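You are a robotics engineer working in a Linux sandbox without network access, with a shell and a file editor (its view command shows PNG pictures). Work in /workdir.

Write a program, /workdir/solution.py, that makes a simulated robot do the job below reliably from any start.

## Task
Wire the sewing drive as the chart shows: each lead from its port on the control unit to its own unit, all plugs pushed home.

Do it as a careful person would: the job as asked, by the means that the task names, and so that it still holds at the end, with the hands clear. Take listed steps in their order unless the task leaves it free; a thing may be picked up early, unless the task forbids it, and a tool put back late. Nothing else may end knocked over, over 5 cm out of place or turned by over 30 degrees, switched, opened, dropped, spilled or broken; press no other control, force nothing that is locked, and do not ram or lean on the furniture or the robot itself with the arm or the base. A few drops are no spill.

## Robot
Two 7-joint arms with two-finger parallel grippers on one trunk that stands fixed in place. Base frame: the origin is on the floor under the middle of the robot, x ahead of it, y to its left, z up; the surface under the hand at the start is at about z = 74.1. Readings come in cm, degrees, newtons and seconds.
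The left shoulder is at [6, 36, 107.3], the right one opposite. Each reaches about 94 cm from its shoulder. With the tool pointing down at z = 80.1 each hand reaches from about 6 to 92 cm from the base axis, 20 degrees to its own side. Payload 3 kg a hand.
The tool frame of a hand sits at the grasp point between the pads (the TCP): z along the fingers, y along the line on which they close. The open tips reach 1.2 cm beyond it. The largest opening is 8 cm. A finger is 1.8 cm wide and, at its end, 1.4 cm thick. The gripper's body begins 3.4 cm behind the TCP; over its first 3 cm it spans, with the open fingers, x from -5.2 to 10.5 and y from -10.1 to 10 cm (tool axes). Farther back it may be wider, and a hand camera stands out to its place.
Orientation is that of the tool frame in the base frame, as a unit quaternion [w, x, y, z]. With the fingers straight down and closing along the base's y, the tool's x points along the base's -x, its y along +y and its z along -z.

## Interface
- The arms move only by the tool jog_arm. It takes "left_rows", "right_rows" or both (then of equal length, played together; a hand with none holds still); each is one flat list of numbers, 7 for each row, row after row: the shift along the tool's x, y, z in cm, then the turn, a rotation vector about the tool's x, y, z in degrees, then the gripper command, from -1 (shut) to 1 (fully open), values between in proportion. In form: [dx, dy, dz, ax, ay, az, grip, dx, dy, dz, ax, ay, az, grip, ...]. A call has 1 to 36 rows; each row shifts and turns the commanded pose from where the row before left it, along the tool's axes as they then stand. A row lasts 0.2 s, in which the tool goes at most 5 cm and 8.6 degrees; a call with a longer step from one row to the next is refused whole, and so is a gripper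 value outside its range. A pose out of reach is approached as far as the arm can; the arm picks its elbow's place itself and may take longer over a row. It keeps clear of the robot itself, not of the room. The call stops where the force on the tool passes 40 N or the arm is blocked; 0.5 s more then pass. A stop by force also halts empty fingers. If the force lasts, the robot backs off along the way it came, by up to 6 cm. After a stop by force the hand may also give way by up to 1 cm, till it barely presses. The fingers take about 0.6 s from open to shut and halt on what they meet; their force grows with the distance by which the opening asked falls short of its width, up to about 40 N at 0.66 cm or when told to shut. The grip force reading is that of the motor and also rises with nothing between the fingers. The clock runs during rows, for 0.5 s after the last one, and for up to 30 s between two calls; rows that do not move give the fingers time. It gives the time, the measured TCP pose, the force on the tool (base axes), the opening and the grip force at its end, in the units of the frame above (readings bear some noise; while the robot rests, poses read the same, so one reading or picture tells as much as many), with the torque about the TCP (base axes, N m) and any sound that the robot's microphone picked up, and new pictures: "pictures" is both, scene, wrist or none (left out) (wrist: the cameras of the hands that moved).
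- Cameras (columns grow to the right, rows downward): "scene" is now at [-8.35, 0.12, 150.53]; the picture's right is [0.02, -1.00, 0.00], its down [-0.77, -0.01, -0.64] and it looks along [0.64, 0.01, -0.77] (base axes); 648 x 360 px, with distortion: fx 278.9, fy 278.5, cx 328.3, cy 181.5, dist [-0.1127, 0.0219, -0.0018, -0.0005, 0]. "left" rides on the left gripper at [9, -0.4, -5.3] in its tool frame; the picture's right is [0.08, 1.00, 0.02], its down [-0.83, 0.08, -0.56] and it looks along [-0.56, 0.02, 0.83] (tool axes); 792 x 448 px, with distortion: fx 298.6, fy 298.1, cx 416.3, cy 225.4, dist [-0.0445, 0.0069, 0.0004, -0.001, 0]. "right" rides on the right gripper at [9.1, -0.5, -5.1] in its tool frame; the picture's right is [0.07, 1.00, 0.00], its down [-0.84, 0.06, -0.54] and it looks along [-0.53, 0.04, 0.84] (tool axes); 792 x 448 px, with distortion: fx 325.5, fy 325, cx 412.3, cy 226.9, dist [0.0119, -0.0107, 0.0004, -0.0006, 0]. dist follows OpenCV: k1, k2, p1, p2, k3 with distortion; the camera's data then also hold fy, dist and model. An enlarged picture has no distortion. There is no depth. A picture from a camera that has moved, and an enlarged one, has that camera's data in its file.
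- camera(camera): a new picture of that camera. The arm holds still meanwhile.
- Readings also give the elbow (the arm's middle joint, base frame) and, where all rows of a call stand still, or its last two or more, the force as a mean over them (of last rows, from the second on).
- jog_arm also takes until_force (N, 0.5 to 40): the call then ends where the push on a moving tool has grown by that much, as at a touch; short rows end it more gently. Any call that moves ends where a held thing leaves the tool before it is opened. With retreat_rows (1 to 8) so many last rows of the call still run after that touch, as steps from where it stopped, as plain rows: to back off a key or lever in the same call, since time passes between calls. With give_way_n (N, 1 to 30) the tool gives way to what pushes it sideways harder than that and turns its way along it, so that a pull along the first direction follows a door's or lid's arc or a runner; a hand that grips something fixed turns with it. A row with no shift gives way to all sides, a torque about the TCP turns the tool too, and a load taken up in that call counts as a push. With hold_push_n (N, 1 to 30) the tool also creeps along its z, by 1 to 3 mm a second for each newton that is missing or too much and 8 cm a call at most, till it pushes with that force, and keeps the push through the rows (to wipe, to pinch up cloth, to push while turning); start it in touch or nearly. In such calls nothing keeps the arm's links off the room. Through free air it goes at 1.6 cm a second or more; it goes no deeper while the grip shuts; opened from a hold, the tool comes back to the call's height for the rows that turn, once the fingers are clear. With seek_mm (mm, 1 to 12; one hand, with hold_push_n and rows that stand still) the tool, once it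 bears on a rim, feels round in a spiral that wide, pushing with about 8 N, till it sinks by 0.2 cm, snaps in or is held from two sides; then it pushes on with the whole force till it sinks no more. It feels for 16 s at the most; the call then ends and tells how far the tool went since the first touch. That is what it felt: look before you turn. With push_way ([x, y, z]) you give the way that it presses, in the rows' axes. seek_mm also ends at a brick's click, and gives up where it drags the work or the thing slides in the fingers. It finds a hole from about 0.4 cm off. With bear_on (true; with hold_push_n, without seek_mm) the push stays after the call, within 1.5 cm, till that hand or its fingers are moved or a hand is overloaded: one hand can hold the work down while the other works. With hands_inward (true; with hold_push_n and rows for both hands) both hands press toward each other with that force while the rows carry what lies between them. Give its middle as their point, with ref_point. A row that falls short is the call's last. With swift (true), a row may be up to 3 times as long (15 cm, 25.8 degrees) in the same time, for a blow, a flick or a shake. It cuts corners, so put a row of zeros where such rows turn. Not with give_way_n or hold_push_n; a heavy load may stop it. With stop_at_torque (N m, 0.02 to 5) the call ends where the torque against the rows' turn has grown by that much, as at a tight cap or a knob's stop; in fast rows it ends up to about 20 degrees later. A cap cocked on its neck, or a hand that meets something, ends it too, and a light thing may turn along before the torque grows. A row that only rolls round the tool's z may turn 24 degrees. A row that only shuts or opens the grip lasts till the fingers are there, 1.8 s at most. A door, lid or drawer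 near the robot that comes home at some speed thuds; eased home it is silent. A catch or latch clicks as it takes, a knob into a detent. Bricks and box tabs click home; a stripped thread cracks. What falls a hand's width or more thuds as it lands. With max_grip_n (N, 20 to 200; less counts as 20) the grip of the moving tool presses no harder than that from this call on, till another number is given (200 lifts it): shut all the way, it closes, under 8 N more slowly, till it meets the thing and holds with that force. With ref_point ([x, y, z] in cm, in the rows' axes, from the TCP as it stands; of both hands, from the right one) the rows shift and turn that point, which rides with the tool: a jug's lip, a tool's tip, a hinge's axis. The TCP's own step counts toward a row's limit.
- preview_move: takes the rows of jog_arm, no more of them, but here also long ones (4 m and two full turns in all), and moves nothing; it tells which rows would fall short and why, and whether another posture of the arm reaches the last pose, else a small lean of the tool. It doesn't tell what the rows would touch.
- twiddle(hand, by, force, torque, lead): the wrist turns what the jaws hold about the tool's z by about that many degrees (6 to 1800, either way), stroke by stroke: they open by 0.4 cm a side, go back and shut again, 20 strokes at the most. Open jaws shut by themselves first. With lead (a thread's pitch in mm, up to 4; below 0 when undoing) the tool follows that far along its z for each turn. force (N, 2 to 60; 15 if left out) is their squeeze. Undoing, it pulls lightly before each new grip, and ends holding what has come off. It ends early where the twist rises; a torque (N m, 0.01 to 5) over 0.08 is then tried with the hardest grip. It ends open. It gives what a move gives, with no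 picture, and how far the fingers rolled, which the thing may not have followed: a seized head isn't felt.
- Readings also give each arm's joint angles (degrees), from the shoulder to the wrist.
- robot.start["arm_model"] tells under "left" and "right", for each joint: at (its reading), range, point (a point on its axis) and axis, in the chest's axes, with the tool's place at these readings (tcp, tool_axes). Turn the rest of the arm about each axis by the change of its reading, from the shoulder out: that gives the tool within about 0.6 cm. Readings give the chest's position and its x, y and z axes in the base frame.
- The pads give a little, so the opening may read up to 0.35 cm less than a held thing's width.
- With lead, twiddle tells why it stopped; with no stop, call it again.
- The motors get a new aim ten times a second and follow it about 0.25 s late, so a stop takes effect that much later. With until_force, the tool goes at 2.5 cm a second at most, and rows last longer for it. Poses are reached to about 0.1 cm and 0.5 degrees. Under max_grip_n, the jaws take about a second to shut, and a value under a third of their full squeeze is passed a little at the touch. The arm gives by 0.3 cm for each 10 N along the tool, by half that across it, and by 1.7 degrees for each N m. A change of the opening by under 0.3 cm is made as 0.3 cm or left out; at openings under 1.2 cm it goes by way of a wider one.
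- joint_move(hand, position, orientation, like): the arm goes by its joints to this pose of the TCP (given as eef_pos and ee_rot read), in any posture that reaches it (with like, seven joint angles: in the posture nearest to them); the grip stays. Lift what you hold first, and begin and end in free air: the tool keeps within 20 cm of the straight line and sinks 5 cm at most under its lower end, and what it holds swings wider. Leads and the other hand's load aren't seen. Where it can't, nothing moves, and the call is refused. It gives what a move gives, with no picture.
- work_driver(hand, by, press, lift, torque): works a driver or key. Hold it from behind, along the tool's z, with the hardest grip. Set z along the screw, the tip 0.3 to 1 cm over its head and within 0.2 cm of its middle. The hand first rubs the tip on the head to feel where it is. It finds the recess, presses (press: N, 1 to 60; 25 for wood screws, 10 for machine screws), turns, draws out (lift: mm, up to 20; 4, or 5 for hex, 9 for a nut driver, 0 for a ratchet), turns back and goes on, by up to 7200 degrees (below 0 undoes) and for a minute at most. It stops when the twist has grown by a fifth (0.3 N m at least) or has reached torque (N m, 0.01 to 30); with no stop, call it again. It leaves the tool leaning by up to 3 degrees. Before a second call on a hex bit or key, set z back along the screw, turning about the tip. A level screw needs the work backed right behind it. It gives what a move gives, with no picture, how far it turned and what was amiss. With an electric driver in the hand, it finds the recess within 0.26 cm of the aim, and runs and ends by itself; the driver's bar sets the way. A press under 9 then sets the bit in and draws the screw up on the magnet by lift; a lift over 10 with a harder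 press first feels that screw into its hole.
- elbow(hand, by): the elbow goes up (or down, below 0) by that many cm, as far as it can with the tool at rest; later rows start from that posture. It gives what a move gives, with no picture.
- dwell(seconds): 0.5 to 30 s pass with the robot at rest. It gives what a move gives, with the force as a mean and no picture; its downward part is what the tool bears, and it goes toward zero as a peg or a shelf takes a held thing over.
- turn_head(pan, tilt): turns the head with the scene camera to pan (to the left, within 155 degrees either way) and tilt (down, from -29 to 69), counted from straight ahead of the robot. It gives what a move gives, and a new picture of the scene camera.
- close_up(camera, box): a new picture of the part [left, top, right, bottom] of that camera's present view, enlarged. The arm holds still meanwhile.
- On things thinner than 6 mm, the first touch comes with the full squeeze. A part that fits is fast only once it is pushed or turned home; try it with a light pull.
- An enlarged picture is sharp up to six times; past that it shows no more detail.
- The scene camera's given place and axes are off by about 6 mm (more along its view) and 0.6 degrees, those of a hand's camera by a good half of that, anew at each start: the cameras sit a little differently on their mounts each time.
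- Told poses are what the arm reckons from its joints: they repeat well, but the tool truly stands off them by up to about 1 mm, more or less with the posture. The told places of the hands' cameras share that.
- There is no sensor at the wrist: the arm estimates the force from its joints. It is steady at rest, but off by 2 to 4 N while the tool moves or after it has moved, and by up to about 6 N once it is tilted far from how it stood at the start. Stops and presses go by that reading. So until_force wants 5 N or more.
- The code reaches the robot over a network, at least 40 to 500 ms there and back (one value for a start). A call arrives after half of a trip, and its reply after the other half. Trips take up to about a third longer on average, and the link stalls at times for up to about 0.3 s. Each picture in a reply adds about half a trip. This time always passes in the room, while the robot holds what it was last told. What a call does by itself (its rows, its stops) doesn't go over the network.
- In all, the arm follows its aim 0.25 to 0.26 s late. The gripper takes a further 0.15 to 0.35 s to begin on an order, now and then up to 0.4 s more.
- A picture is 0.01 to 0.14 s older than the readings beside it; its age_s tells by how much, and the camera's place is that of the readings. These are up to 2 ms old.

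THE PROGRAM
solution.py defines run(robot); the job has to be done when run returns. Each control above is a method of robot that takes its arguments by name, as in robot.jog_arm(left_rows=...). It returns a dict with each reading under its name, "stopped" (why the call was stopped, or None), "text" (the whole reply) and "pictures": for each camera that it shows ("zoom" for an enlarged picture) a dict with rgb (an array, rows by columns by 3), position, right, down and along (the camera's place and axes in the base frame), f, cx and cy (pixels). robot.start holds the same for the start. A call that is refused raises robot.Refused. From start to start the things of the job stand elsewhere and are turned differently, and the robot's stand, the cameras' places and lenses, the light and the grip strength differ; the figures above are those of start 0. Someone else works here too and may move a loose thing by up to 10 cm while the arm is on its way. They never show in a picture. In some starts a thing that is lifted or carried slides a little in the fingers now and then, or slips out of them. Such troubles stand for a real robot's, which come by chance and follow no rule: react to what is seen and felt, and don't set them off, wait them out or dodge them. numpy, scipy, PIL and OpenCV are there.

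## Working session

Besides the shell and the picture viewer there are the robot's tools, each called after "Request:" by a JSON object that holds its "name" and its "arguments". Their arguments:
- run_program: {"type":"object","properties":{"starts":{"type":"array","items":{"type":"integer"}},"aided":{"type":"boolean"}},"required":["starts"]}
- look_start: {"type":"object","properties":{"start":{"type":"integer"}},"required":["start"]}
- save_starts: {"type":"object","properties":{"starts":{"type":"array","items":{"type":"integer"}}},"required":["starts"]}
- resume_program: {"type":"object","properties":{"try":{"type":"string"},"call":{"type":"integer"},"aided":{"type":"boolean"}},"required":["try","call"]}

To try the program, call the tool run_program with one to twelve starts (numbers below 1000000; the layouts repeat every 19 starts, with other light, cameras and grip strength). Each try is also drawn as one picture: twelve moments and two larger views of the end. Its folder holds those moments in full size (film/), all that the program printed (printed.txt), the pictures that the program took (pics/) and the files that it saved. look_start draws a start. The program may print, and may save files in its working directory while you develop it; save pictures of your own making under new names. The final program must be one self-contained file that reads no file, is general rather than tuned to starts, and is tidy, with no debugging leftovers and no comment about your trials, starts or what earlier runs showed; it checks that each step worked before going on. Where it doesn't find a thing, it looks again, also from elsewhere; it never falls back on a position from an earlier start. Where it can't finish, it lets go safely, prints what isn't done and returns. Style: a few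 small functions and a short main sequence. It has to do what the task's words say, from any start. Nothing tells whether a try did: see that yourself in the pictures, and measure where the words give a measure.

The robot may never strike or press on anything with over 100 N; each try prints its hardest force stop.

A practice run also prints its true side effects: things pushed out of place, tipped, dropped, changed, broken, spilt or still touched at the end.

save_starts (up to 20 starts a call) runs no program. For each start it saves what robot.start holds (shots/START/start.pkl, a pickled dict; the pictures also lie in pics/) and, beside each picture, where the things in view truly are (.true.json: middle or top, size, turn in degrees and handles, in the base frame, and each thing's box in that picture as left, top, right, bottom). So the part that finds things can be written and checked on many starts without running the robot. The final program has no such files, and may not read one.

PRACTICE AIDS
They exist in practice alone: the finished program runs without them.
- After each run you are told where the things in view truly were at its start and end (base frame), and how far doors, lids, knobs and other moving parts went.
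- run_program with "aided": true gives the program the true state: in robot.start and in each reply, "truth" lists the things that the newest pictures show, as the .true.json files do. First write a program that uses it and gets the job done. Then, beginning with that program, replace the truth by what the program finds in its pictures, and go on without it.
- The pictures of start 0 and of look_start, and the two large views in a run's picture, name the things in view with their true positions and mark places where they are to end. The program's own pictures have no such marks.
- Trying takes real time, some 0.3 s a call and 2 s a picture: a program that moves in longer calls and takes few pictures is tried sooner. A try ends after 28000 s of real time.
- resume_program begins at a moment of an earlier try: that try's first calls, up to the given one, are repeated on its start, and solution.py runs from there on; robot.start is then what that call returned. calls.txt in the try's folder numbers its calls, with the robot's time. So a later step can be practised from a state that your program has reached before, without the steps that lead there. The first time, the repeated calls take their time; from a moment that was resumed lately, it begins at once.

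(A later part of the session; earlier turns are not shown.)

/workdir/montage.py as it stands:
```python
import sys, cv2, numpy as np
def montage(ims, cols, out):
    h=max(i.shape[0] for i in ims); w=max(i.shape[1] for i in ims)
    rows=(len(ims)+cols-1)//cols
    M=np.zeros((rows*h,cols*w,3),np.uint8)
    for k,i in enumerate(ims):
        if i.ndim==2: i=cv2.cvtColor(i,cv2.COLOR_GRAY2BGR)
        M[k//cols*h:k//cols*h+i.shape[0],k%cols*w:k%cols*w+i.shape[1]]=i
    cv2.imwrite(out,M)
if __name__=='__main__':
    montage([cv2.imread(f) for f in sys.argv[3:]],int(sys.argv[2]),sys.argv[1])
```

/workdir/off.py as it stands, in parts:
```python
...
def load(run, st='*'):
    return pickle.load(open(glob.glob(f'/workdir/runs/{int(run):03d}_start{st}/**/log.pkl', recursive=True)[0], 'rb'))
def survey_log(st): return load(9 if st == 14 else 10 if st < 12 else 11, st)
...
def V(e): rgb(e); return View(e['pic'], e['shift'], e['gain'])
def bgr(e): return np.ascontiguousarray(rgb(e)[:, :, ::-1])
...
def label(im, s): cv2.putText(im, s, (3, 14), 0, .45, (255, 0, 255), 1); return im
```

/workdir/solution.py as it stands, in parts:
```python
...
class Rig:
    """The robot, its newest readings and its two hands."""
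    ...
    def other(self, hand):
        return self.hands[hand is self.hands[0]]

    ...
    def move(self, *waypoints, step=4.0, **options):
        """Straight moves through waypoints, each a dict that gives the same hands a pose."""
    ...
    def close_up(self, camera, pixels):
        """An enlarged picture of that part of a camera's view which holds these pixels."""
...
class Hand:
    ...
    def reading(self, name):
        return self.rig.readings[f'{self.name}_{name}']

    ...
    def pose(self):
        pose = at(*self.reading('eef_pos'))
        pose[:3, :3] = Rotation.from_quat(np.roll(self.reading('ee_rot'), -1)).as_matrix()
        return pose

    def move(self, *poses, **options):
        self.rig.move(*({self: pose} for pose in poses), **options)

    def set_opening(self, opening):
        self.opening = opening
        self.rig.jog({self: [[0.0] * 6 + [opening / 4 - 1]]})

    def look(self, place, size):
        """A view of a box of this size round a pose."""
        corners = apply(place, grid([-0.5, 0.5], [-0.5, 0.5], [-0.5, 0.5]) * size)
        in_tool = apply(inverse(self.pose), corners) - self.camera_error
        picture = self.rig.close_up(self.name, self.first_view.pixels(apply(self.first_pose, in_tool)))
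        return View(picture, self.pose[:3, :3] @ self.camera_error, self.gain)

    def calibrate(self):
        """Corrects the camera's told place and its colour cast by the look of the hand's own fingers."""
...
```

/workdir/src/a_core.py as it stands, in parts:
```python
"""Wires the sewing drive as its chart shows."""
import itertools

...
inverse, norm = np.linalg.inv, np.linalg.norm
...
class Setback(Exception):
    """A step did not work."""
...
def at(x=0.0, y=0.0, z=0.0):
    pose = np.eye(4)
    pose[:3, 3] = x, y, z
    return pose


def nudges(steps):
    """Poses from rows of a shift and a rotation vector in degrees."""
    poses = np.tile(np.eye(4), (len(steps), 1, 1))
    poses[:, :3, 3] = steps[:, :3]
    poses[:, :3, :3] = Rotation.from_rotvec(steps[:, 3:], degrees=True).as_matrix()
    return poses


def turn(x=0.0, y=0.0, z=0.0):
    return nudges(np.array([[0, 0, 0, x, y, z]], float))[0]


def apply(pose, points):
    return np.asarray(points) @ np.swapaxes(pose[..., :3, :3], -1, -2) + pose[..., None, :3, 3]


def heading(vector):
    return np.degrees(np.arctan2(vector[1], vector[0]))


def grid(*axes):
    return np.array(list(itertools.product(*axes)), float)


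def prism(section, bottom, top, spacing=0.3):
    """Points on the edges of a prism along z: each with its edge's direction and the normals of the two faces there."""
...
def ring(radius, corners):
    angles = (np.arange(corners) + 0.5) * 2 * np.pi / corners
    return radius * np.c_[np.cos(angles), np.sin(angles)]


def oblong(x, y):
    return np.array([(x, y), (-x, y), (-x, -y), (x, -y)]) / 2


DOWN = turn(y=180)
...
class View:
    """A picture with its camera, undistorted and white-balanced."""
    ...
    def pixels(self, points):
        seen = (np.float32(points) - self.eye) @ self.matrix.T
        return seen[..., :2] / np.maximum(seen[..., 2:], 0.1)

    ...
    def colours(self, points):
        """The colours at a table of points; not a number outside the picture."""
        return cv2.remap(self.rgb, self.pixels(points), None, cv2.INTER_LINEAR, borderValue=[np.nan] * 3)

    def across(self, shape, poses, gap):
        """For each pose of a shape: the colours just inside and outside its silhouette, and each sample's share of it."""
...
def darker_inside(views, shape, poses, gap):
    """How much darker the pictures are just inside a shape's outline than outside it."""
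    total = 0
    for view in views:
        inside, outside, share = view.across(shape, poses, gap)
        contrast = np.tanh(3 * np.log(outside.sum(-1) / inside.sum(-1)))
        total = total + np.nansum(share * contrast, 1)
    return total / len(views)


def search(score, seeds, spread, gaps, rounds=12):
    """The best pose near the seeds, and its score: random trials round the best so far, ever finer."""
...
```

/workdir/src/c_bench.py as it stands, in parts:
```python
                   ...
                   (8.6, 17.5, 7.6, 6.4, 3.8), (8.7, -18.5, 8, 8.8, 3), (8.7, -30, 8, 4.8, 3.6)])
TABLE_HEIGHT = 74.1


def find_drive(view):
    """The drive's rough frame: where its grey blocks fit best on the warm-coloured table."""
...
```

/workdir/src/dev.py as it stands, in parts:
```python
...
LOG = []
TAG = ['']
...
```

View /workdir/v/a.png

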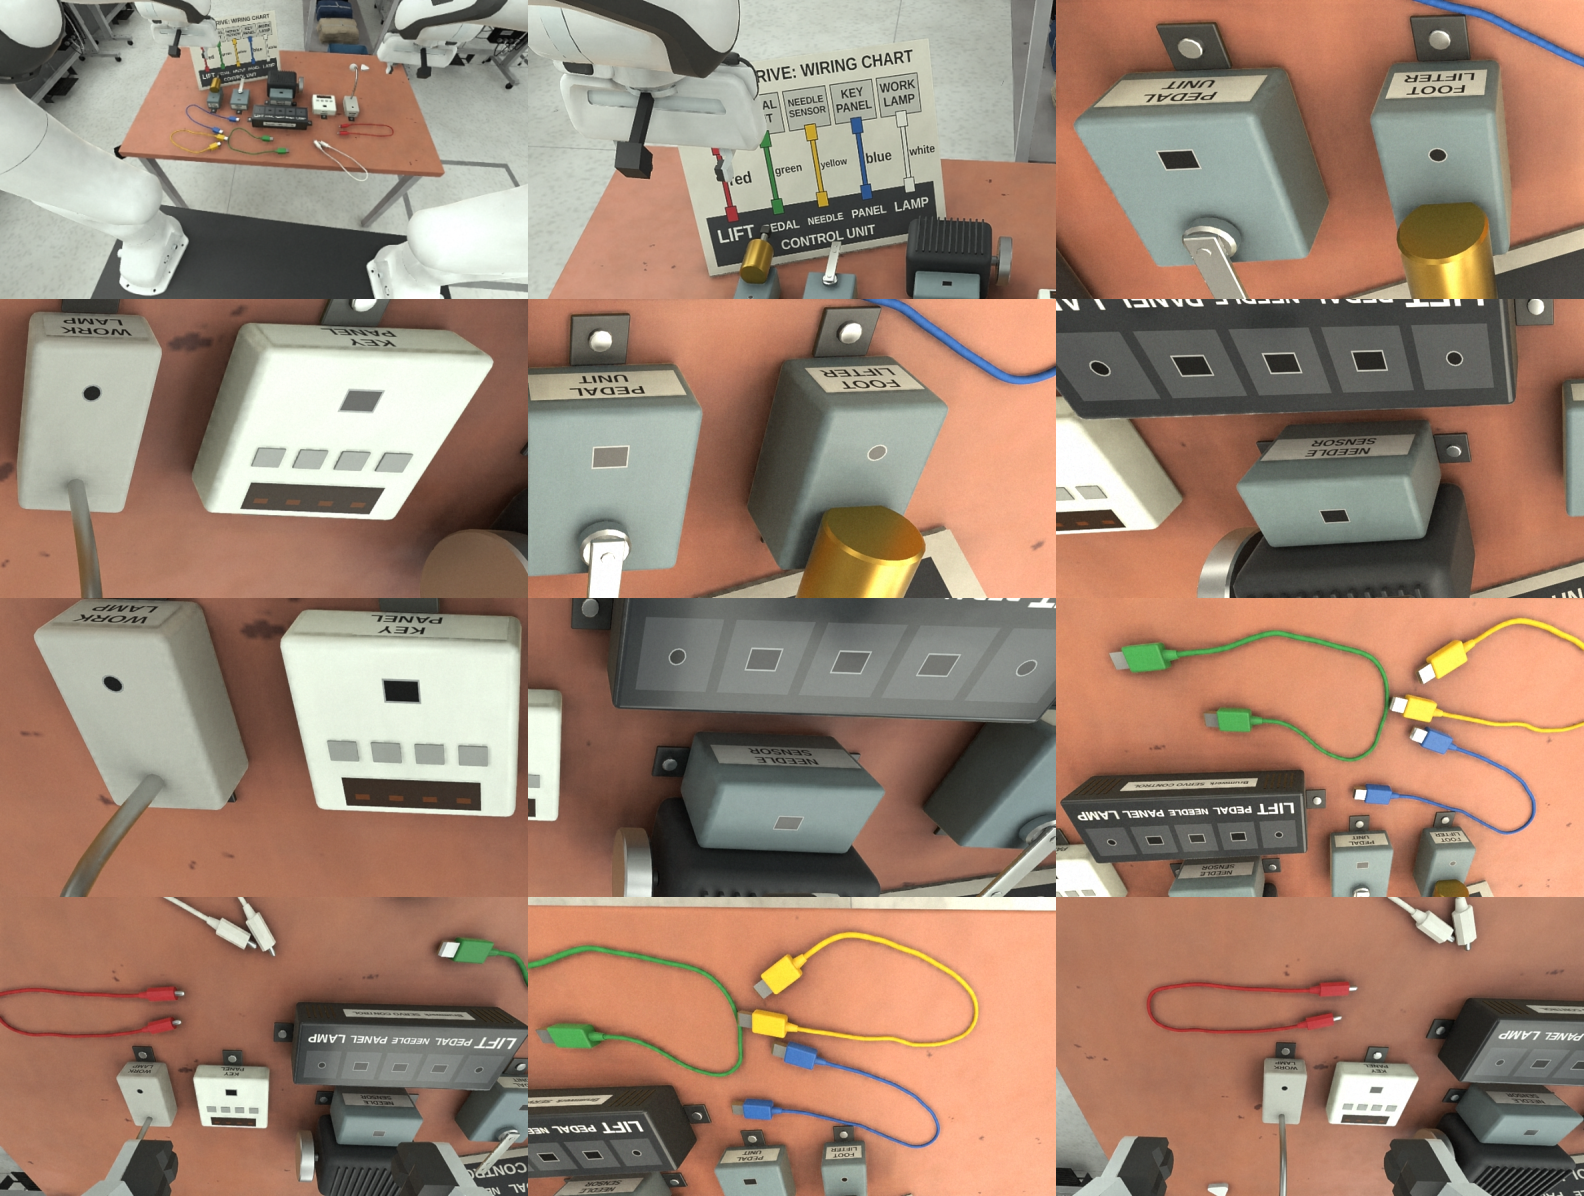

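```bash
cd /workdir && sed -i 's/^import itertools$/import copy\nimport itertools/; s/np.tanh(3 \* np.log(outside/np.tanh(2 * np.log(outside/' src/a_core.py && cat > src/d_socket.py <<'E'


def hollows(view, place):
    """The view with only that left dark which a lighter rim the size of a socket encloses."""
    extent = np.ptp(view.pixels(apply(place, [(0.5, 0, 0), (-0.5, 0, 0), (0, 0.9, 0), (0, -0.9, 0)])), axis=0)
    view = copy.copy(view)
    view.rgb = view.rgb / cv2.morphologyEx(view.rgb, cv2.MORPH_CLOSE, np.ones(np.int32(extent[::-1].clip(3, 400)) | 1))
    return view


def find_socket(views, guess, is_round, scale, reach):
    """The pose of a socket's mouth within reach of a guess, and how clearly it shows."""
    mouth = prism(scale * (ring(SOCK[2], 16) if is_round else oblong(*SOCK[:2])), -0.001, 0, 0.12)
    views = [hollows(view, guess) for view in views]
    seeds = guess @ nudges(grid(*(np.arange(-r, r + 0.01, 0.25) for r in reach), [0], [0], [0]))
    return search(lambda poses, gap: darker_inside(views, mouth, poses, gap),
                  seeds, (0.15, 0.15, 0.15, 0, 0, 0 if is_round else 6), (0.15, 0.025))
SOCK = [.9, 1.25, .31]
E
cat > t_sock.py <<'E'
from off import *
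UN=[(6.6,28.5,4.2),(6.6,17.5,3.8),(9.8,0,5.6),(6.6,-18.5,3.0),(6.6,-30,3.6)]
OUT={}
for st in range(19):
    L=survey_log(st); B=L[0]['B']@at(2.3,0,0); v=[V(e) for e in L[4:10]]; t=time.time()
    cu=[v[3],v[5]]; vs=[[v[0],v[2]]]*2+[cu]+[[v[1],v[4]]]*2
    (a,sa),(b,sb)=[find_socket(cu,B@at(0,y,4.9),True,1.05,(2,2,2)) for y in (8,-8)]
    d=(a-b)[:3,3]; k=norm(d)/15.2; F=at(*(a+b)[:3,3]/2)@turn(z=heading(d)-90)
    g=[t_ for t_ in L[0]['start_truth'] if t_['name']=='green plug']; tz=min(x['foot_top_z'][0] for x in g)
    s=f'{st:2d} {(inverse(B)@F)[:2,3].round(1)} yaw {heading(F[:,0]):.1f} k {k:.3f} size {g[0]["size"][2]/k:.2f} h {F[2,3]-tz:.2f} {(F[2,3]-tz)/k:.2f} {min(sa,sb):.2f}|'
    F[2,3]=tz; OUT[st]=[F,k]
    for i,u in enumerate(UN):
        p,sc=find_socket(vs[i],F@at(*u),i in(0,4),k,(2.5,3,1))
        q=inverse(F)@p; s+=f' {q[:3,3].round(1)}'+('' if i in(0,4) else f'{heading(q[:,0]):.0f}')+f' {sc:.1f}'; OUT[st].append(p)
    print(s,f'{time.time()-t:.1f}s')
pickle.dump(OUT,open('frames.pkl','wb'))
E
python3 t_sock.py
```

```text
 0 [0.3 0.5] yaw -1.3 k 1.000 size 4.90 h 4.73 4.73 0.45| [ 6.3 28.7  4.5] 0.5 [ 6.4 17.7  3.9]-0 0.5 [ 9.9 -0.   5.7]0 0.4 [  6.4 -18.6   2.9]1 0.6 [  6.5 -30.1   3.4] 0.8 1.5s
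 1 [-2.   0.8] yaw -0.7 k 0.903 size 5.31 h 3.31 3.67 0.45| [ 6.  28.3  4.2] 0.8 [ 6.  17.3  3.9]-0 0.6 [ 9.2 -0.1  5.8]0 0.8 [  6.  -18.5   2.9]0 0.9 [  6.2 -30.    3.3] 1.0 1.2s
 2 [0.1 0.1] yaw 20.6 k 1.047 size 5.16 h 5.13 4.90 0.24| [ 7.3 28.8  4.5] 0.1 [ 8.  15.4  4.3]-18 0.8 [10.3 -1.7  5.3]-20 0.2 [  4.6 -18.9   1.9]-17 0.2 [  4.3 -32.    2.4] 0.1 1.4s
 3 [-1.7  0.8] yaw -1.2 k 0.977 size 5.12 h 4.18 4.27 0.34| [ 7.7 27.7  4.5] 0.5 [ 7.  16.8  3.9]-4 0.5 [ 9.1 -0.9  6. ]-3 0.4 [  4.9 -19.1   3.1]-4 0.5 [  4.2 -30.6   3.5] 0.7 1.2s
 4 [-1.3 -0.5] yaw -6.1 k 1.046 size 4.97 h 5.42 5.18 0.53| [ 6.6 28.3  4.4] 0.5 [ 6.4 17.4  4.2]1 0.5 [9.5 0.  6.3]-0 0.5 [  6.2 -18.3   3.2]1 0.6 [  6.2 -29.8   3.5] 0.8 1.4s
 5 [1.6 1.2] yaw 2.6 k 0.912 size 5.81 h 6.63 7.27 0.23| [ 8.1 27.   5.1] 0.2 [ 9.2 20.2  2.9]-2 0.3 [9.1 2.2 4.4]-1 0.3 [  6.4 -20.2   3.2]1 0.4 [  6.5 -29.2   3.3] 0.2 1.2s
 6 [1.5 0.9] yaw 5.7 k 0.935 size 5.78 h 6.33 6.77 0.28| [ 3.6 28.7  4.8] 0.5 [ 7.1 17.   3.3]-0 0.2 [ 8.4 -2.3  4.9]-5 0.3 [  4.6 -15.9   3.3]-7 0.4 [  4.1 -33.    3.7] 0.1 1.3s
 7 [-2.  -1.8] yaw -2.8 k 1.117 size 4.21 h 3.88 3.47 0.27| [ 5.8 30.2  4.3] 0.3 [ 5.8 19.2  3.5]0 0.3 [9.  1.5 5.4]-0 0.2 [  5.2 -16.9   2.8]-2 0.3 [  5.3 -28.4   3.4] 0.6 1.5s
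 8 [-1.1  1.9] yaw 0.6 k 1.029 size 4.96 h 5.06 4.92 0.61| [ 6.2 28.5  4.6] 0.7 [ 6.2 17.5  4.1]-0 0.7 [9.6 0.  6.1]-0 0.5 [  6.4 -18.5   3.1]-0 0.7 [  6.4 -30.    3.6] 0.7 1.4s
 9 [-0.6  0.4] yaw -6.2 k 0.958 size 5.01 h 4.82 5.03 0.43| [ 6.8 28.4  4.1] 0.8 [ 6.7 17.4  3.7]-0 0.6 [ 9.8 -0.   5.8]-0 0.5 [  6.8 -18.4   2.8]0 0.7 [  7.  -29.8   3.3] 0.9 1.2s
10 [0.4 0.9] yaw 18.1 k 1.072 size 5.04 h 3.99 3.72 0.31| [ 7.9 25.4  3.5] 0.1 [ 7.1 16.   4.2]-16 0.5 [ 7.3 -0.9  4.6]-18 0.3 [  3.6 -18.2   2.8]-14 0.2 [  4.  -31.4   2.7] 0.1 1.5s
11 [ 1.4 -0.5] yaw -6.1 k 0.935 size 5.88 h 6.48 6.93 0.22| [ 6.8 27.2  4.3] 0.2 [ 8.1 16.6  2.9]3 0.2 [ 8.5 -2.1  5. ]-2 0.2 [  4.4 -15.7   3.5]2 0.2 [  6.9 -30.    3.4] 0.1 1.2s
12 [-1.2  1.8] yaw -3.6 k 1.086 size 4.97 h 5.42 4.99 0.70| [ 6.1 28.5  4.9] 0.7 [ 6.2 17.5  4.3]0 0.7 [9.3 0.  6.5]0 0.5 [  6.1 -18.5   3.2]0 0.7 [  6.  -30.    3.7] 0.9 1.4s
13 [-2.  -0.8] yaw 0.2 k 0.991 size 5.04 h 4.00 4.03 0.46| [ 7.5 28.1  4.5] 0.6 [ 7.  17.1  4. ]-2 0.5 [ 9.3 -0.7  5.9]-3 0.5 [  5.2 -19.1   3. ]-2 0.5 [  4.5 -30.6   3.6] 0.6 1.3s
14 [0.4 1.6] yaw -5.2 k 1.014 size 4.93 h 5.08 5.01 0.54| [ 6.5 28.5  4.6] 0.6 [ 6.5 17.5  4.1]-1 0.6 [ 9.7 -0.   6.1]-1 0.5 [  6.3 -18.6   3.1]-0 0.6 [  6.2 -30.1   3.6] 0.8 1.4s
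15 [-2.  -0.4] yaw 0.6 k 1.211 size 4.54 h 3.51 2.90 0.43| [ 5.3 29.7  4.8] 0.4 [ 5.4 18.6  4.1]-0 0.3 [8.6 1.3 6.3]1 0.2 [  5.3 -17.3   3.1]1 0.4 [  5.  -28.8   3.8] 0.7 1.5s
16 [2.1 0.7] yaw 5.8 k 0.904 size 5.31 h 6.81 7.54 0.27| [ 6.4 27.9  3.5] 0.1 [ 7.1 17.7  2.8]-2 0.2 [ 9.3 -0.2  6.7]1 0.3 [  5.3 -16.    2.8]0 0.5 [  5.6 -29.8   3.1] 0.2 1.2s
17 [-1.5  0.6] yaw -1.0 k 1.095 size 4.93 h 5.24 4.78 0.52| [ 6.  28.5  4.9] 0.6 [ 6.  17.6  4.3]-0 0.6 [9.2 0.1 6.3]0 0.5 [  6.2 -18.6   3.2]0 0.5 [  5.8 -30.1   3.8] 0.6 1.5s
18 [-0.   0.8] yaw 20.3 k 1.037 size 4.92 h 5.11 4.92 0.23| [ 6.9 28.3  4.9] 0.2 [ 8.1 15.7  4. ]-16 0.5 [ 7.3 -3.1  4.7]-16 0.4 [  4.1 -18.2   3.1]-15 0.3 [  5.1 -31.6   2.6] 0.1 1.4s
```

```bash
cd /workdir && cat >> off.py <<'E'
def flat(view, pose, X, Y, s=20, mul=1):
    xs, ys = np.arange(X, -X, -1 / s), np.arange(Y, -Y, -1 / s)
    G = np.stack([*np.meshgrid(xs, ys, indexing='ij'), np.zeros((len(xs), len(ys)))], -1)
    return np.uint8(np.nan_to_num(view.colours(apply(pose, G)) * mul).clip(0, 255)[:, :, ::-1]).copy()
E
python3 -c "
from off import *
ims=[]
for st in (1,2,5,6,7,11,15,16):
    L=survey_log(st); B=L[0]['B']@at(2.3,0,4.9)
    print(st, heading(B[:,0]))
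    for i in (7,9): ims+=[flat(V(L[i]),B,5,12,16), flat(hollows(V(L[i]),B),B,5,12,16,255)]
montage(ims,4,'v/a.png')
"
```

```text
1 0.0
2 6.000000000000001
5 4.0
6 2.0
7 -2.0
11 -4.0
15 2.0
16 6.000000000000001
```

View /workdir/v/a.png

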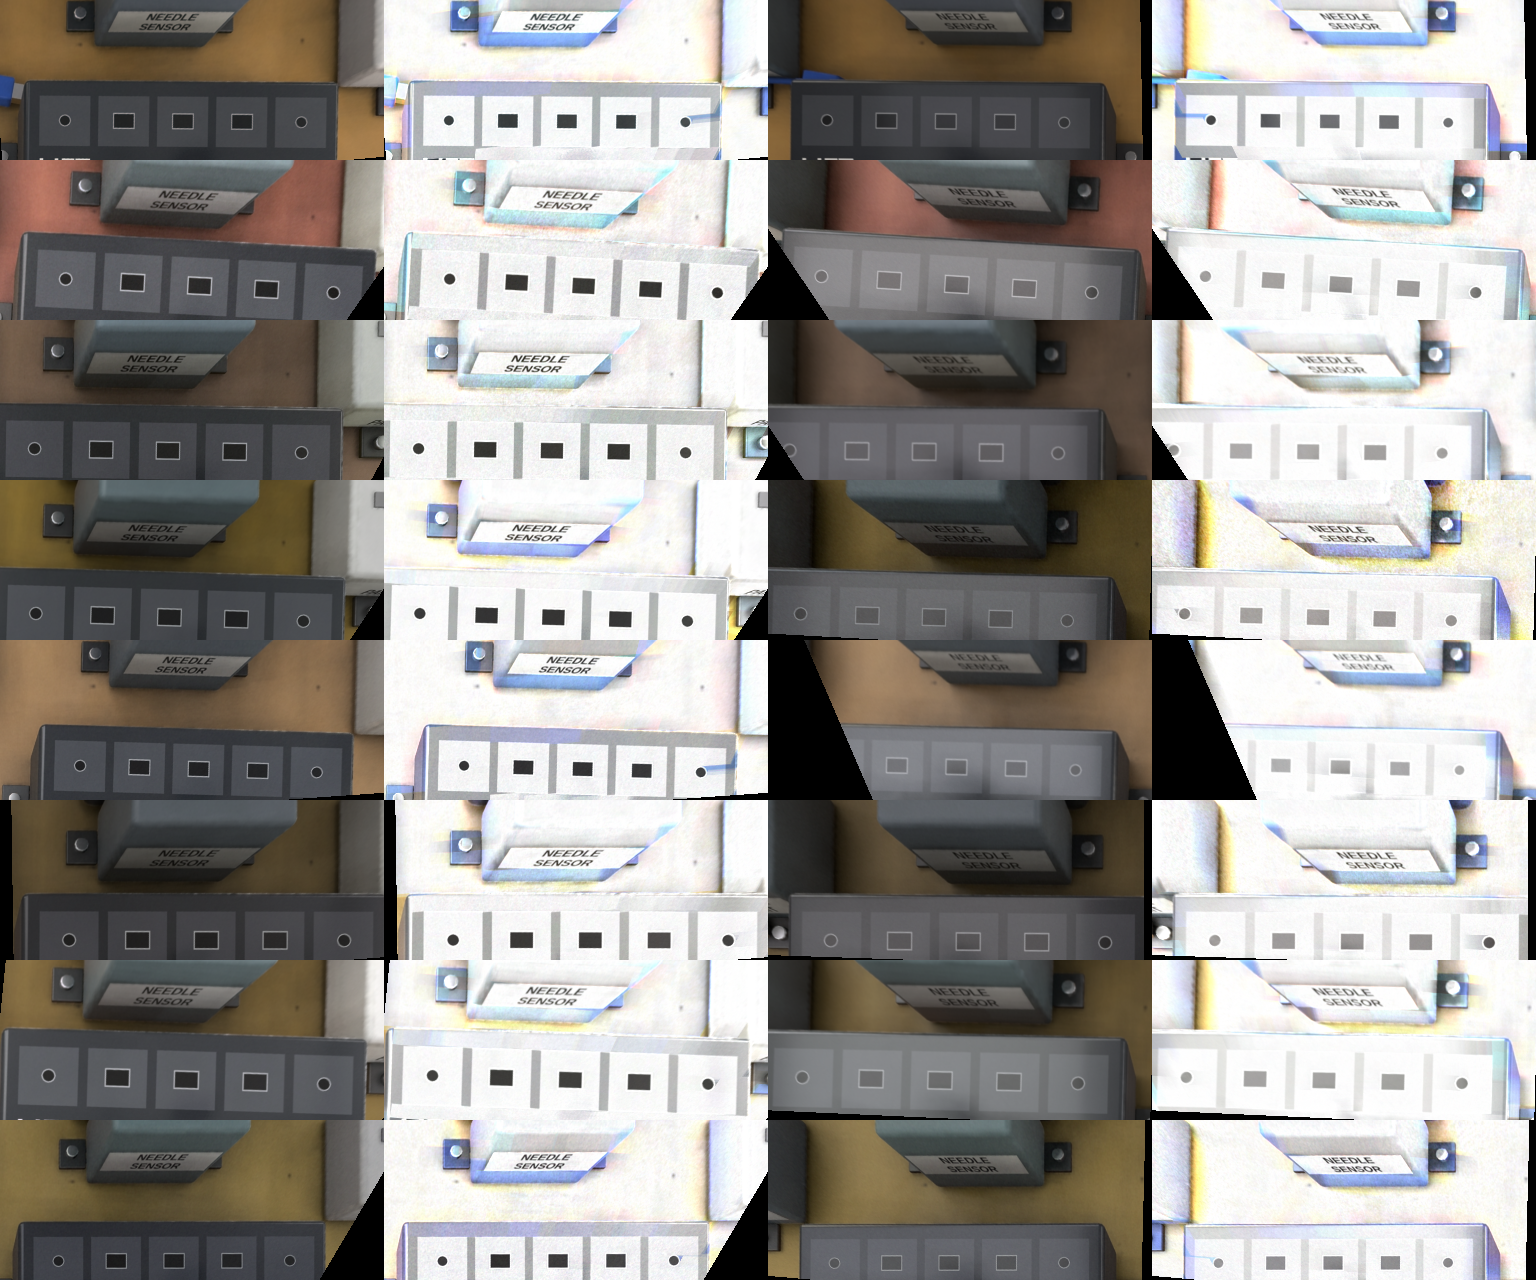

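```bash
cd /workdir
python3 - <<'E'
import re
s=open('src/a_core.py').read()
s=s.replace('''    total = 0
    for view in views:
        inside, outside, share = view.across(shape, poses, gap)
        contrast = np.tanh(2 * np.log(outside.sum(-1) / inside.sum(-1)))
        total = total + np.nansum(share * contrast, 1)
    return total / len(views)
''','''    total = 1
    for view in views:
        inside, outside, share = view.across(shape, poses, gap)
        contrast = np.tanh(2 * np.log(outside.sum(-1) / inside.sum(-1)))
        total = total * np.nansum(share * contrast, 1).clip(0.01)
    return total ** (1 / len(views))
''')
open('src/a_core.py','w').write(s)
E
cat > src/d_socket.py <<'E'


def mouth(is_round, scale, aside=0.0):
    """The outline of a socket's mouth."""
    return prism(scale * ((ring(0.31, 16) if is_round else oblong(0.9, 1.25)) + (0, aside)), -0.001, 0, 0.12)


def hollows(view, place):
    """The view with only that left dark which a lighter rim the size of a socket encloses."""
    extent = np.ptp(view.pixels(apply(place, [(0.5, 0, 0), (-0.5, 0, 0), (0, 0.9, 0), (0, -0.9, 0)])), axis=0)
    view = copy.copy(view)
    view.rgb = view.rgb / cv2.morphologyEx(view.rgb, cv2.MORPH_CLOSE, np.ones(np.int32(extent[::-1].clip(3, 400)) | 1))
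    return view


def find_socket(views, shape, guess, reach, twist=0):
    """The pose of a socket within reach of a guess."""
    views = [hollows(view, guess) for view in views]
    seeds = guess @ nudges(grid(*(np.linspace(-r, r, min(int(8 * r) | 1, 19)) for r in reach), [0], [0], [0]))
    socket, score = search(lambda poses, gap: darker_inside(views, shape, poses, gap),
                           seeds, (0.15, 0.15, 0.15, 0, 0, twist), (0.15, 0.025))
    note(f'socket {score:.2f}', (inverse(guess) @ socket)[:3, 3].round(2), round(heading((inverse(guess) @ socket)[:, 0]), 1))
    if score < 0.15:
        raise Setback('a socket is not to be seen')
    return socket


class Drive:
    """Where the drive stands and how large its parts are, measured on the control unit's row of ports."""

    def __init__(self, hand, rough):
        views = []
        for aside in (7, -5):
            hand.move(rough @ at(-2, aside * hand.side, 20) @ DOWN)
            views.append(hand.look(rough @ at(z=5), (9, 23, 2)))
        middle_three = np.vstack([mouth(False, 1.03, aside)[::3] for aside in (-PITCH, 0, PITCH)])
        middle = find_socket(views, middle_three, rough @ at(z=5), (4, 3.5, 2), 3)
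        left, right = (find_socket(views, mouth(True, 1.03), middle @ at(y=aside), (0.6, 1.2, 0.6))[:3, 3]
                       for aside in (7.8, -7.8))
        self.scale = norm(left - right) / (4 * PITCH)
        self.frame = at(*(left + right) / 2) @ turn(z=heading(left - right) - 90) @ at(z=-4.95 * self.scale)

    def port(self, slot):
        return self.frame @ at(0, (2 - slot) * PITCH * self.scale, 4.95 * self.scale)

    def unit_socket(self, slot):
        x, y, height = UNIT_SOCKETS[slot]
        return self.frame @ at(x, y, height * self.scale)
E
python3 - <<'E'
s=open('/workdir/src/c_bench.py').read()
s=s.replace("TABLE_HEIGHT = 74.1\n","UNIT_SOCKETS = (6.4, 28.5, 4.5), (6.4, 17.5, 3.95), (9.6, 0, 5.95), (6.4, -18.5, 3.0), (6.4, -30, 3.5)\nPITCH = 3.8\nTABLE_HEIGHT = 74.1\n")
open('/workdir/src/c_bench.py','w').write(s)
s=open('/workdir/src/dev.py').read()
s+='''
RIG = []
NOTES = []
def note(*a):
    NOTES.append(f"{RIG[0].readings['time'] if RIG else 0:6.1f} " + ' '.join(str(x) for x in a))
_init2 = Rig.__init__
def _rig_init2(self, robot): _init2(self, robot); RIG.append(self)
Rig.__init__ = _rig_init2
def save_log():
    for e in LOG:
        if 'rgb' in e['pic']: e['pic']['png'] = cv2.imencode('.jpg', e['pic'].pop('rgb'), [cv2.IMWRITE_JPEG_QUALITY, 97, cv2.IMWRITE_JPEG_SAMPLING_FACTOR, cv2.IMWRITE_JPEG_SAMPLING_FACTOR_444])[1]
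    pickle.dump(LOG, open('log.pkl', 'wb')); open('notes.txt', 'w').write('\\n'.join(NOTES) + '\\n')
def joints(*hs): note('   joints', *[np.round(h.reading('joint angles')).astype(int).tolist() for h in hs])
np.set_printoptions(suppress=True, linewidth=200)
'''
open('/workdir/src/dev.py','w').write(s)
s=open('/workdir/off.py').read()
s+="def note(*a): pass\n"
open('/workdir/off.py','w').write(s)
E
cat > e3.py <<'E'
SLANT = 30
GRIP = at(-0.4, 0, 0.6) @ turn(y=-SLANT) @ DOWN
def true_plugs(rig, colour):
    return [t for t in rig.robot.truth or [] if t['name'] == colour + ' plug']
def lying(t, nose):
    P = at(*t['centre']) @ turn(z=t['yaw'] - 90) @ turn(y=90)
    return P if -P[1, 2] * nose > 0 else P @ turn(x=180)
def grab(rig, drive, holder, taker, colour, roll, offset, first):
    B = drive.frame; s = taker.side
    Y = np.clip((inverse(B) @ [B[0, 3], 0, 0, 1])[1], -8, 14)
    spot = B @ at(-12.5, Y, 14)
    high = spot @ at(0, holder.side * 6, 36 if first else 29) @ turn(z=-90 * holder.side) @ DOWN
    side = turn(z=heading(B[:, 0]) - 90 * s)
    wait = at(*spot[:3, 3]) @ side @ at(-12, 0, 10) @ GRIP
    if first:
        p = holder.pose.copy(); p[2, 3] = high[2, 3] - 4
        holder.move(p); rig.move({holder: high, taker: wait})
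    else:
        top = lambda h, y, z: spot @ at(0, h.side * y, z) @ turn(z=-90 * h.side) @ DOWN
        rig.move({holder: top(holder, 12, 8), taker: top(taker, 12, 26)}, {holder: top(holder, 10, 29), taker: top(taker, 12, 10)}, {holder: high, taker: top(taker, 12, 2) })
        TAG[0] = 'swap'; rig.close_up('scene', np.array([[170, 0], [490, 220]]))
        taker.set_opening(8); taker.move(at(0, 6 * s, 5) @ taker.pose, wait)
    joints(holder, taker)
    rig.robot.dwell(seconds=1.5)
    TAG[0] = 'hang_scene'; rig.close_up('scene', np.array([[170, 0], [490, 220]]))
    TAG[0] = 'far'; taker.look(spot, (14, 14, 20))
    t = min(true_plugs(rig, colour), key=lambda t: t['centre'][2])
    note(colour, 'hang', first, (inverse(spot) @ [*t['centre'], 1])[:3].round(1), t['yaw'], t['tilt'])
    c = at(*t['centre']) @ side
    TAG[0] = 'hang'
    for d in ((-6, 6, 12), (-6, -6, 12), (-5, 0, 6)):
        taker.move(c @ at(*d) @ GRIP); taker.look(c, (5, 5, 8))
    t = min(true_plugs(rig, colour), key=lambda t: t['centre'][2])
    want = (t['yaw'] - 90 - heading(side[:, 0]) + 90) % 180 - 90
    P = at(*t['centre']) @ side @ turn(z=np.clip(want, -25, 25) * (colour not in ('red', 'white')))
    goal = P @ turn(x=-roll * s) @ at(y=offset * s) @ GRIP
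    taker.move(P @ at(-4, 0, 1) @ inverse(P) @ goal); taker.move(goal, step=1.5)
    TAG[0] = 'before'; taker.look(P, (5, 5, 8)); t1 = min(true_plugs(rig, colour), key=lambda t: t['centre'][2])
    taker.set_opening(0)
    TAG[0] = 'held'; taker.look(taker.pose @ inverse(GRIP), (4, 4, 7)); t2 = min(true_plugs(rig, colour), key=lambda t: t['centre'][2])
    note(colour, 'want', round(want), 'moved', np.round(np.array(t1['centre']) - t['centre'], 1), 'width', taker.reading('grip_width'), 'in hand', (GRIP @ inverse(taker.pose) @ [*t2['centre'], 1])[:3].round(2), t2['tilt'])
    joints(taker)
    return spot
def run(robot):
  try:
    rig = Rig(robot); L, R = rig.hands
    start = robot.start['truth']
    rig.move({h: at(52, 42 * h.side, 104) @ DOWN for h in rig.hands})
    for h in rig.hands: h.calibrate()
    B = find_drive(View(robot.camera(camera='scene')['pictures']['scene']))
    drive = Drive(R if B[1, 3] < 0 else L, B); B = drive.frame
    for colour, slot, holder, roll, offset in (('green', 1, L, 20, 0), ('yellow', 2, L, 0, 2.2), ('white', 4, R, 10, 1.1), ('red', 0, R, 20, 0)):
        rig.move({h: B @ at(-12, 28 * h.side, 25) @ turn(z=-90 * h.side) @ DOWN for h in rig.hands})
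        t = min([t for t in start if t['name'] == colour + ' plug'], key=lambda t: t['centre'][0])
        goal = at(*t['centre']) @ at(z=.95) @ turn(z=t['yaw'] - 90 * holder.side) @ DOWN
        holder.opening = 3.5
        holder.move(at(z=8) @ goal); TAG[0] = 'pre'; holder.look(at(*t['centre']), (9, 9, 2))
        holder.move(goal, step=2); holder.set_opening(0); note(colour, 'picked', holder.reading('grip_width'))
        taker = rig.other(holder); taker.opening = 8
        grab(rig, drive, holder, taker, colour, roll, offset, True)
        spot = grab(rig, drive, taker, holder, colour, roll, offset, False)
        rig.move({h: spot @ at(0, 13 * h.side, 4 + 14 * (h is taker)) @ turn(z=-90 * h.side) @ DOWN for h in rig.hands}, {h: spot @ at(0, 13 * h.side, 4) @ turn(z=-90 * h.side) @ DOWN for h in rig.hands})
        for h in rig.hands:
            TAG[0] = 'held2'; h.look(h.pose @ inverse(GRIP), (4, 4, 7))
        U = L if slot < 2 else R
        for h, S in ((U, drive.unit_socket(slot)), (rig.other(U), drive.port(slot))):
            o = rig.other(h)
            Yw = (inverse(B) @ S)[1, 3] + o.side * 22
            rig.move({h: S @ at(-4, 0, 15) @ GRIP, o: B @ at(-9, Yw + o.side * 8 * (h is not U), 22) @ turn(z=-90 * o.side) @ DOWN})
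            TAG[0] = 'port'; views = [h.look(S, (5, 5, 1))]
            h.move(S @ at(0, 0, 5.5) @ GRIP); views.append(h.look(S @ at(z=3), (4, 4, 8)))
            t = min(true_plugs(rig, colour), key=lambda t: norm(t['centre'] - h.pose[:3, 3]))
            note('in hand', (GRIP @ inverse(h.pose) @ [*t['centre'], 1])[:3].round(2), t['yaw'], t['tilt']); joints(h)
            try: S = find_socket(views, mouth(slot in (0, 4), drive.scale), S, (1, 1, .6), 3)
            except Setback: pass
            d = (GRIP @ inverse(h.pose) @ [*t['centre'], 1])[:3]
            h.move(S @ at(*-d) @ at(0, 0, 3.1) @ GRIP); h.look(S @ at(z=2), (3, 3, 6))
            try: h.move(S @ at(*-d) @ at(0, 0, .7) @ GRIP, step=.3)
            except Setback as e: note(e)
            note('pushed', rig.readings.get('heard'), h.reading('wrist_force'), (inverse(S) @ h.pose @ inverse(GRIP) @ at(*d))[:3, 3].round(2))
            h.move(at(z=.5) @ h.pose); h.set_opening(2.6); h.move(h.pose @ at(z=-4), S @ at(-8, 0, 14) @ GRIP)
            TAG[0] = 'after'; rig.close_up('scene', np.array([[170, 40], [490, 220]]))
  except Setback as e: note('SETBACK', e)
  finally: save_log()
E
cat > mk.sh <<'E'
cat src/[a-y]_*.py src/dev.py "$@" > solution.py
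E
chmod +x mk.sh; ./mk.sh e3.py
```

```text
(no output)
```

Request:
{"name": "run_program", "arguments": {"starts": [0,17], "aided": true}}

```text
start 0: the program ran to its end; ended at 15 s after 12 calls; force stops 1, the hardest at 40 N; side effects: drive green lead b is still touched; picture: runs/012_start0/film.png
truly, at the start (base frame, cm): red lead middle [61.5, -37.4, 74.4]; red plug middle [59.1, -26.1, 74.8], turned 21.0 degrees; red plug middle [67.7, -26.3, 74.8], turned -31.0 degrees; green lead middle [52.0, 8.7, 74.4]; green plug middle [52.1, -1.3, 74.8], turned 2.0 degrees; green plug middle [55.4, -2.3, 74.8], turned 7.0 degrees; yellow lead middle [51.7, 30.4, 74.5]; yellow plug middle [48.1, 19.1, 74.8], turned 2.0 degrees; yellow plug middle [52.3, 18.1, 74.8], turned -8.0 degrees; blue lead middle [58.7, 27.2, 74.6]; blue plug middle [59.5, 17.5, 74.8], turned -14.0 degrees; blue plug middle [60.2, 14.5, 74.8], turned -14.0 degrees; white lead middle [45.7, -33.0, 74.4]; white plug middle [45.7, -22.3, 74.8], turned -24.0 degrees; white plug middle [48.8, -20.7, 74.8], turned -6.0 degrees; wiring chart middle [92.4, 19.0, 87.2], turned -78.0 degrees
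truly, at the end (base frame, cm): red lead middle [61.5, -37.4, 74.4]; red plug middle [59.1, -26.1, 74.8], turned 21.0 degrees; red plug middle [67.7, -26.3, 74.8], turned -31.0 degrees; green lead middle [52.0, 8.7, 74.4]; green plug middle [52.1, -1.3, 74.8], turned 2.0 degrees; green plug middle [55.4, -2.3, 74.8], turned 8.0 degrees; yellow lead middle [51.7, 30.4, 74.5]; yellow plug middle [48.1, 19.1, 74.8], turned 2.0 degrees; yellow plug middle [52.3, 18.1, 74.8], turned -8.0 degrees; blue lead middle [58.7, 27.2, 74.6]; blue plug middle [59.5, 17.5, 74.8], turned -14.0 degrees; blue plug middle [60.2, 14.5, 74.8], turned -14.0 degrees; white lead middle [45.7, -33.0, 74.4]; white plug middle [45.7, -22.3, 74.8], turned -24.0 degrees; white plug middle [48.8, -20.7, 74.8], turned -6.0 degrees; wiring chart middle [92.4, 19.0, 87.2], turned -78.0 degrees

start 17: the program ran to its end; ended at 51 s after 44 calls; force stops 1, the hardest at 60 N; side effects: the hand isn't clear of drive green lead a; drive green lead a was dropped, not set down; picture: runs/012_start17/film.png
truly, at the start (base frame, cm): red lead middle [49.7, -29.1, 74.8]; red plug middle [43.3, -19.9, 75.3], turned 22.0 degrees; red plug middle [48.5, -16.2, 75.3], turned -4.0 degrees; green lead middle [41.3, -1.0, 74.8]; green plug middle [36.5, -12.6, 75.3], turned -23.0 degrees; green plug middle [40.7, -12.8, 75.3], turned 0.0 degrees; yellow lead middle [35.2, 31.5, 74.8]; yellow plug middle [33.9, 16.7, 75.3], turned 7.0 degrees; yellow plug middle [42.4, 23.7, 75.3], turned 4.0 degrees; blue lead middle [42.1, 33.2, 75.1]; blue plug middle [44.2, 21.1, 75.3], turned -10.0 degrees; blue plug middle [51.8, 25.2, 75.3], turned 41.0 degrees; white lead middle [30.8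, -31.5, 74.1]; white plug middle [34.6, -21.8, 75.2], turned -53.0 degrees; white plug middle [38.5, -21.1, 75.2], turned -33.0 degrees; wiring chart middle [82.0, 36.0, 86.8], turned -84.0 degrees
truly, at the end (base frame, cm): red lead middle [49.7, -29.1, 74.8]; red plug middle [43.3, -19.9, 75.3], turned 21.0 degrees; red plug middle [48.5, -16.2, 75.3], turned -4.0 degrees; green lead middle [40.8, 26.8, 75.8]; green plug middle [35.9, 16.5, 75.5], turned -1.0 degrees; green plug middle [42.5, 13.8, 75.4], turned 6.0 degrees; yellow lead middle [35.2, 31.5, 74.8]; yellow plug middle [33.8, 16.7, 75.3], turned 7.0 degrees; yellow plug middle [42.4, 23.7, 75.3], turned 4.0 degrees; blue lead middle [42.1, 33.2, 75.0]; blue plug middle [44.2, 21.1, 75.3], turned -9.0 degrees; blue plug middle [51.8, 25.2, 75.3], turned 41.0 degrees; white lead middle [30.8, -31.5, 74.1]; white plug middle [34.6, -21.8, 75.2], turned -53.0 degrees; white plug middle [38.5, -21.1, 75.2], turned -33.0 degrees; wiring chart middle [82.0, 36.0, 86.8], turned -84.0 degrees
```

```bash
cd /workdir && cat > show.py <<'E'
from off import *
L=load(sys.argv[1],sys.argv[2]); cols=int(sys.argv[3]); sel=sys.argv[4:]
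E=[(i,e) for i,e in enumerate(L) if e['tag'] in sel or str(i) in sel or f"{e['tag']}:{e.get('colour')}" in sel or any('-' in s and int(s.split('-')[0])<=i<=int(s.split('-')[1]) for s in sel)]
w=min(1500//cols,792)
montage([label(cv2.resize(bgr(e),(w,w*448//792),interpolation=cv2.INTER_AREA),f"{i} {e['tag']} {e.get('time')}") for i,e in E],cols,'v/a.png')
E
cat runs/012_start0/notes.txt runs/012_start17/notes.txt 2>/dev/null || find runs/012_start0 | head -30; python3 show.py 12 17 4 pre hang_scene far hang before held swap
```

```text
   6.7 socket 0.31 [ 2.72  0.47 -0.35] -1.3
   6.7 socket 0.35 [-0.17 -0.28  0.25] -0.0
   6.7 socket 0.56 [-0.25  0.23  0.3 ] -0.0
  14.8 SETBACK stopped in row 5 (left hand): the force on the tool passed its limit at 40 N (the readings are from after the stop); the commanded pose is now the measured one
   6.3 socket 0.46 [0.54 0.72 0.98] -0.8
   6.3 socket 0.52 [ 0.2   0.44 -0.29] 0.0
   6.3 socket 0.85 [ 0.15 -0.58 -0.29] 0.0
  16.2 green picked 1.8
  21.5    joints [27, -20, 12, 114, 4, 86, -53] [47, -23, -18, 159, 38, 32, -89]
  21.5 green hang True [ 0.9 15.9 -4.7] 172.0 3
  35.1 green want -15 moved [-5.   2.1 -0.7] width 0.0 in hand [-1.02  6.24 -2.85] 7
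  35.1    joints [23, 31, 24, 120, 53, 23, -74]
  42.6    joints [26, -21, 14, 125, 5, 75, -51] [38, -21, -10, 158, 42, 35, -95]
  42.6 green hang False [  2.6  13.6 -13. ] 6.0 82
  51.2 SETBACK stopped in row 2 (left hand): the force on the tool passed its limit at 60 N (the readings are from after the stop); the commanded pose is now the measured one
```

View /workdir/v/a.png

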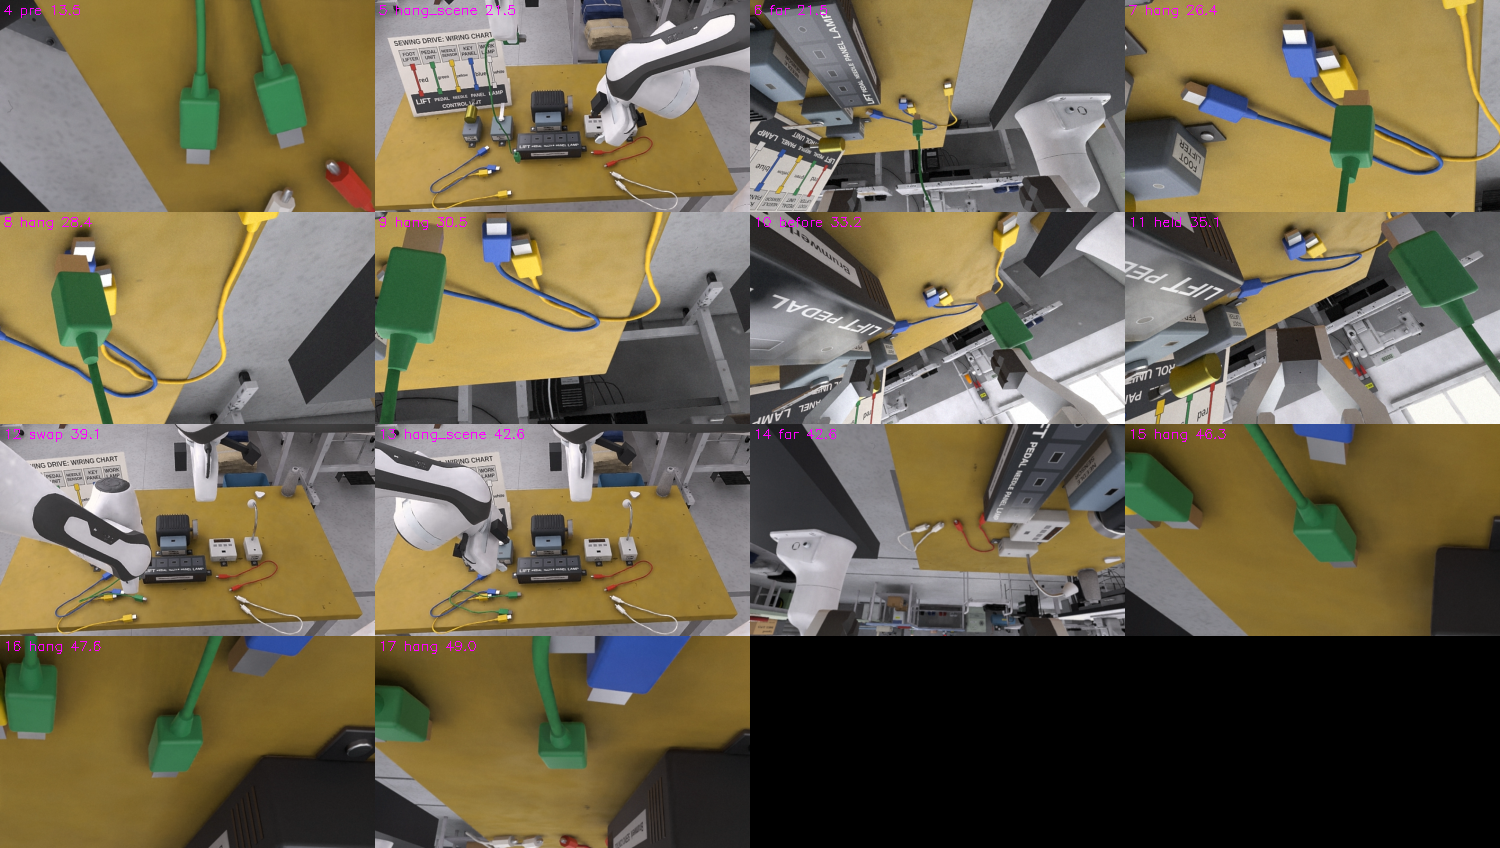

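```bash
cd /workdir && python3 -c "
from off import *
L=load(12,17)
for i in range(4,12):
    e=L[i]; print(i,e['tag'],e['time'],e['poses']['left'][:3,3].round(1),e['poses']['right'][:3,3].round(1),e['width'],[(t['centre'],t['yaw'],t['tilt']) for t in e['truth'] if 'green' in t['name']])
montage([bgr(L[5]),bgr(L[6])],2,'v/a.png')
"; sed -n 14,30p runs/012_start17/calls.txt | cut -c1-150
```

```text
4 pre 13.5 [ 36.9 -12.4  84.2] [ 39.8 -26.6  99.4] {'left': 3.51, 'right': 8.01} [([36.5, -12.6, 75.3], -23.0, 90), ([40.7, -12.8, 75.3], 0.0, 90)]
5 hang_scene 21.5 [ 39.7   6.2 124.4] [ 39.5 -12.2  99. ] {'left': 1.8, 'right': 8.01} [([39.7, 6.5, 122.8], -1.0, 90), ([41.8, 12.6, 83.5], 170.0, 3)]
6 far 21.5 [ 39.7   6.2 124.4] [ 39.5 -12.2  99. ] {'left': 1.8, 'right': 8.01} [([39.7, 6.5, 122.8], -1.0, 90), ([40.9, 16.1, 83.7], 172.0, 3)]
7 hang 26.4 [ 39.7   6.2 124.4] [34.8  9.8 96.4] {'left': 1.8, 'right': 8.01} [([39.7, 6.5, 122.8], -1.0, 90), ([39.9, 17.5, 84.0], 175.0, 5)]
8 hang 28.4 [ 39.7   6.3 124.5] [46.9  9.5 96.3] {'left': 1.8, 'right': 8.01} [([39.8, 6.6, 122.8], -1.0, 90), ([45.2, 14.2, 84.1], 163.0, 2)]
9 hang 30.5 [ 39.7   6.2 124.4] [40.7 10.8 90.3] {'left': 1.8, 'right': 8.01} [([39.7, 6.5, 122.8], -1.0, 90), ([46.1, 11.3, 84.0], 164.0, 4)]
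10 before 33.2 [ 39.7   6.2 124.4] [46.3 10.9 84.5] {'left': 1.8, 'right': 8.01} [([39.7, 6.5, 122.8], -1.0, 90), ([41.1, 13.4, 83.3], 171.0, 2)]
11 held 35.1 [ 39.7   6.2 124.4] [46.2 10.9 84.5] {'left': 1.8, 'right': 0.0} [([39.7, 6.5, 122.8], -1.0, 90), ([39.3, 12.2, 83.4], 174.0, 7)]
14 19.7 s jog_arm
15 21.5 s jog_arm
16 23.6 s dwell
17 23.6 s close_up
18 23.8 s close_up
19 26.4 s jog_arm
20 26.4 s close_up
21 28.4 s jog_arm
22 28.5 s close_up
23 30.5 s jog_arm
24 30.5 s close_up
25 32.0 s jog_arm
26 33.2 s jog_arm
27 33.3 s close_up
28 35.1 s jog_arm
29 35.2 s close_up
30 39.1 s jog_arm
```

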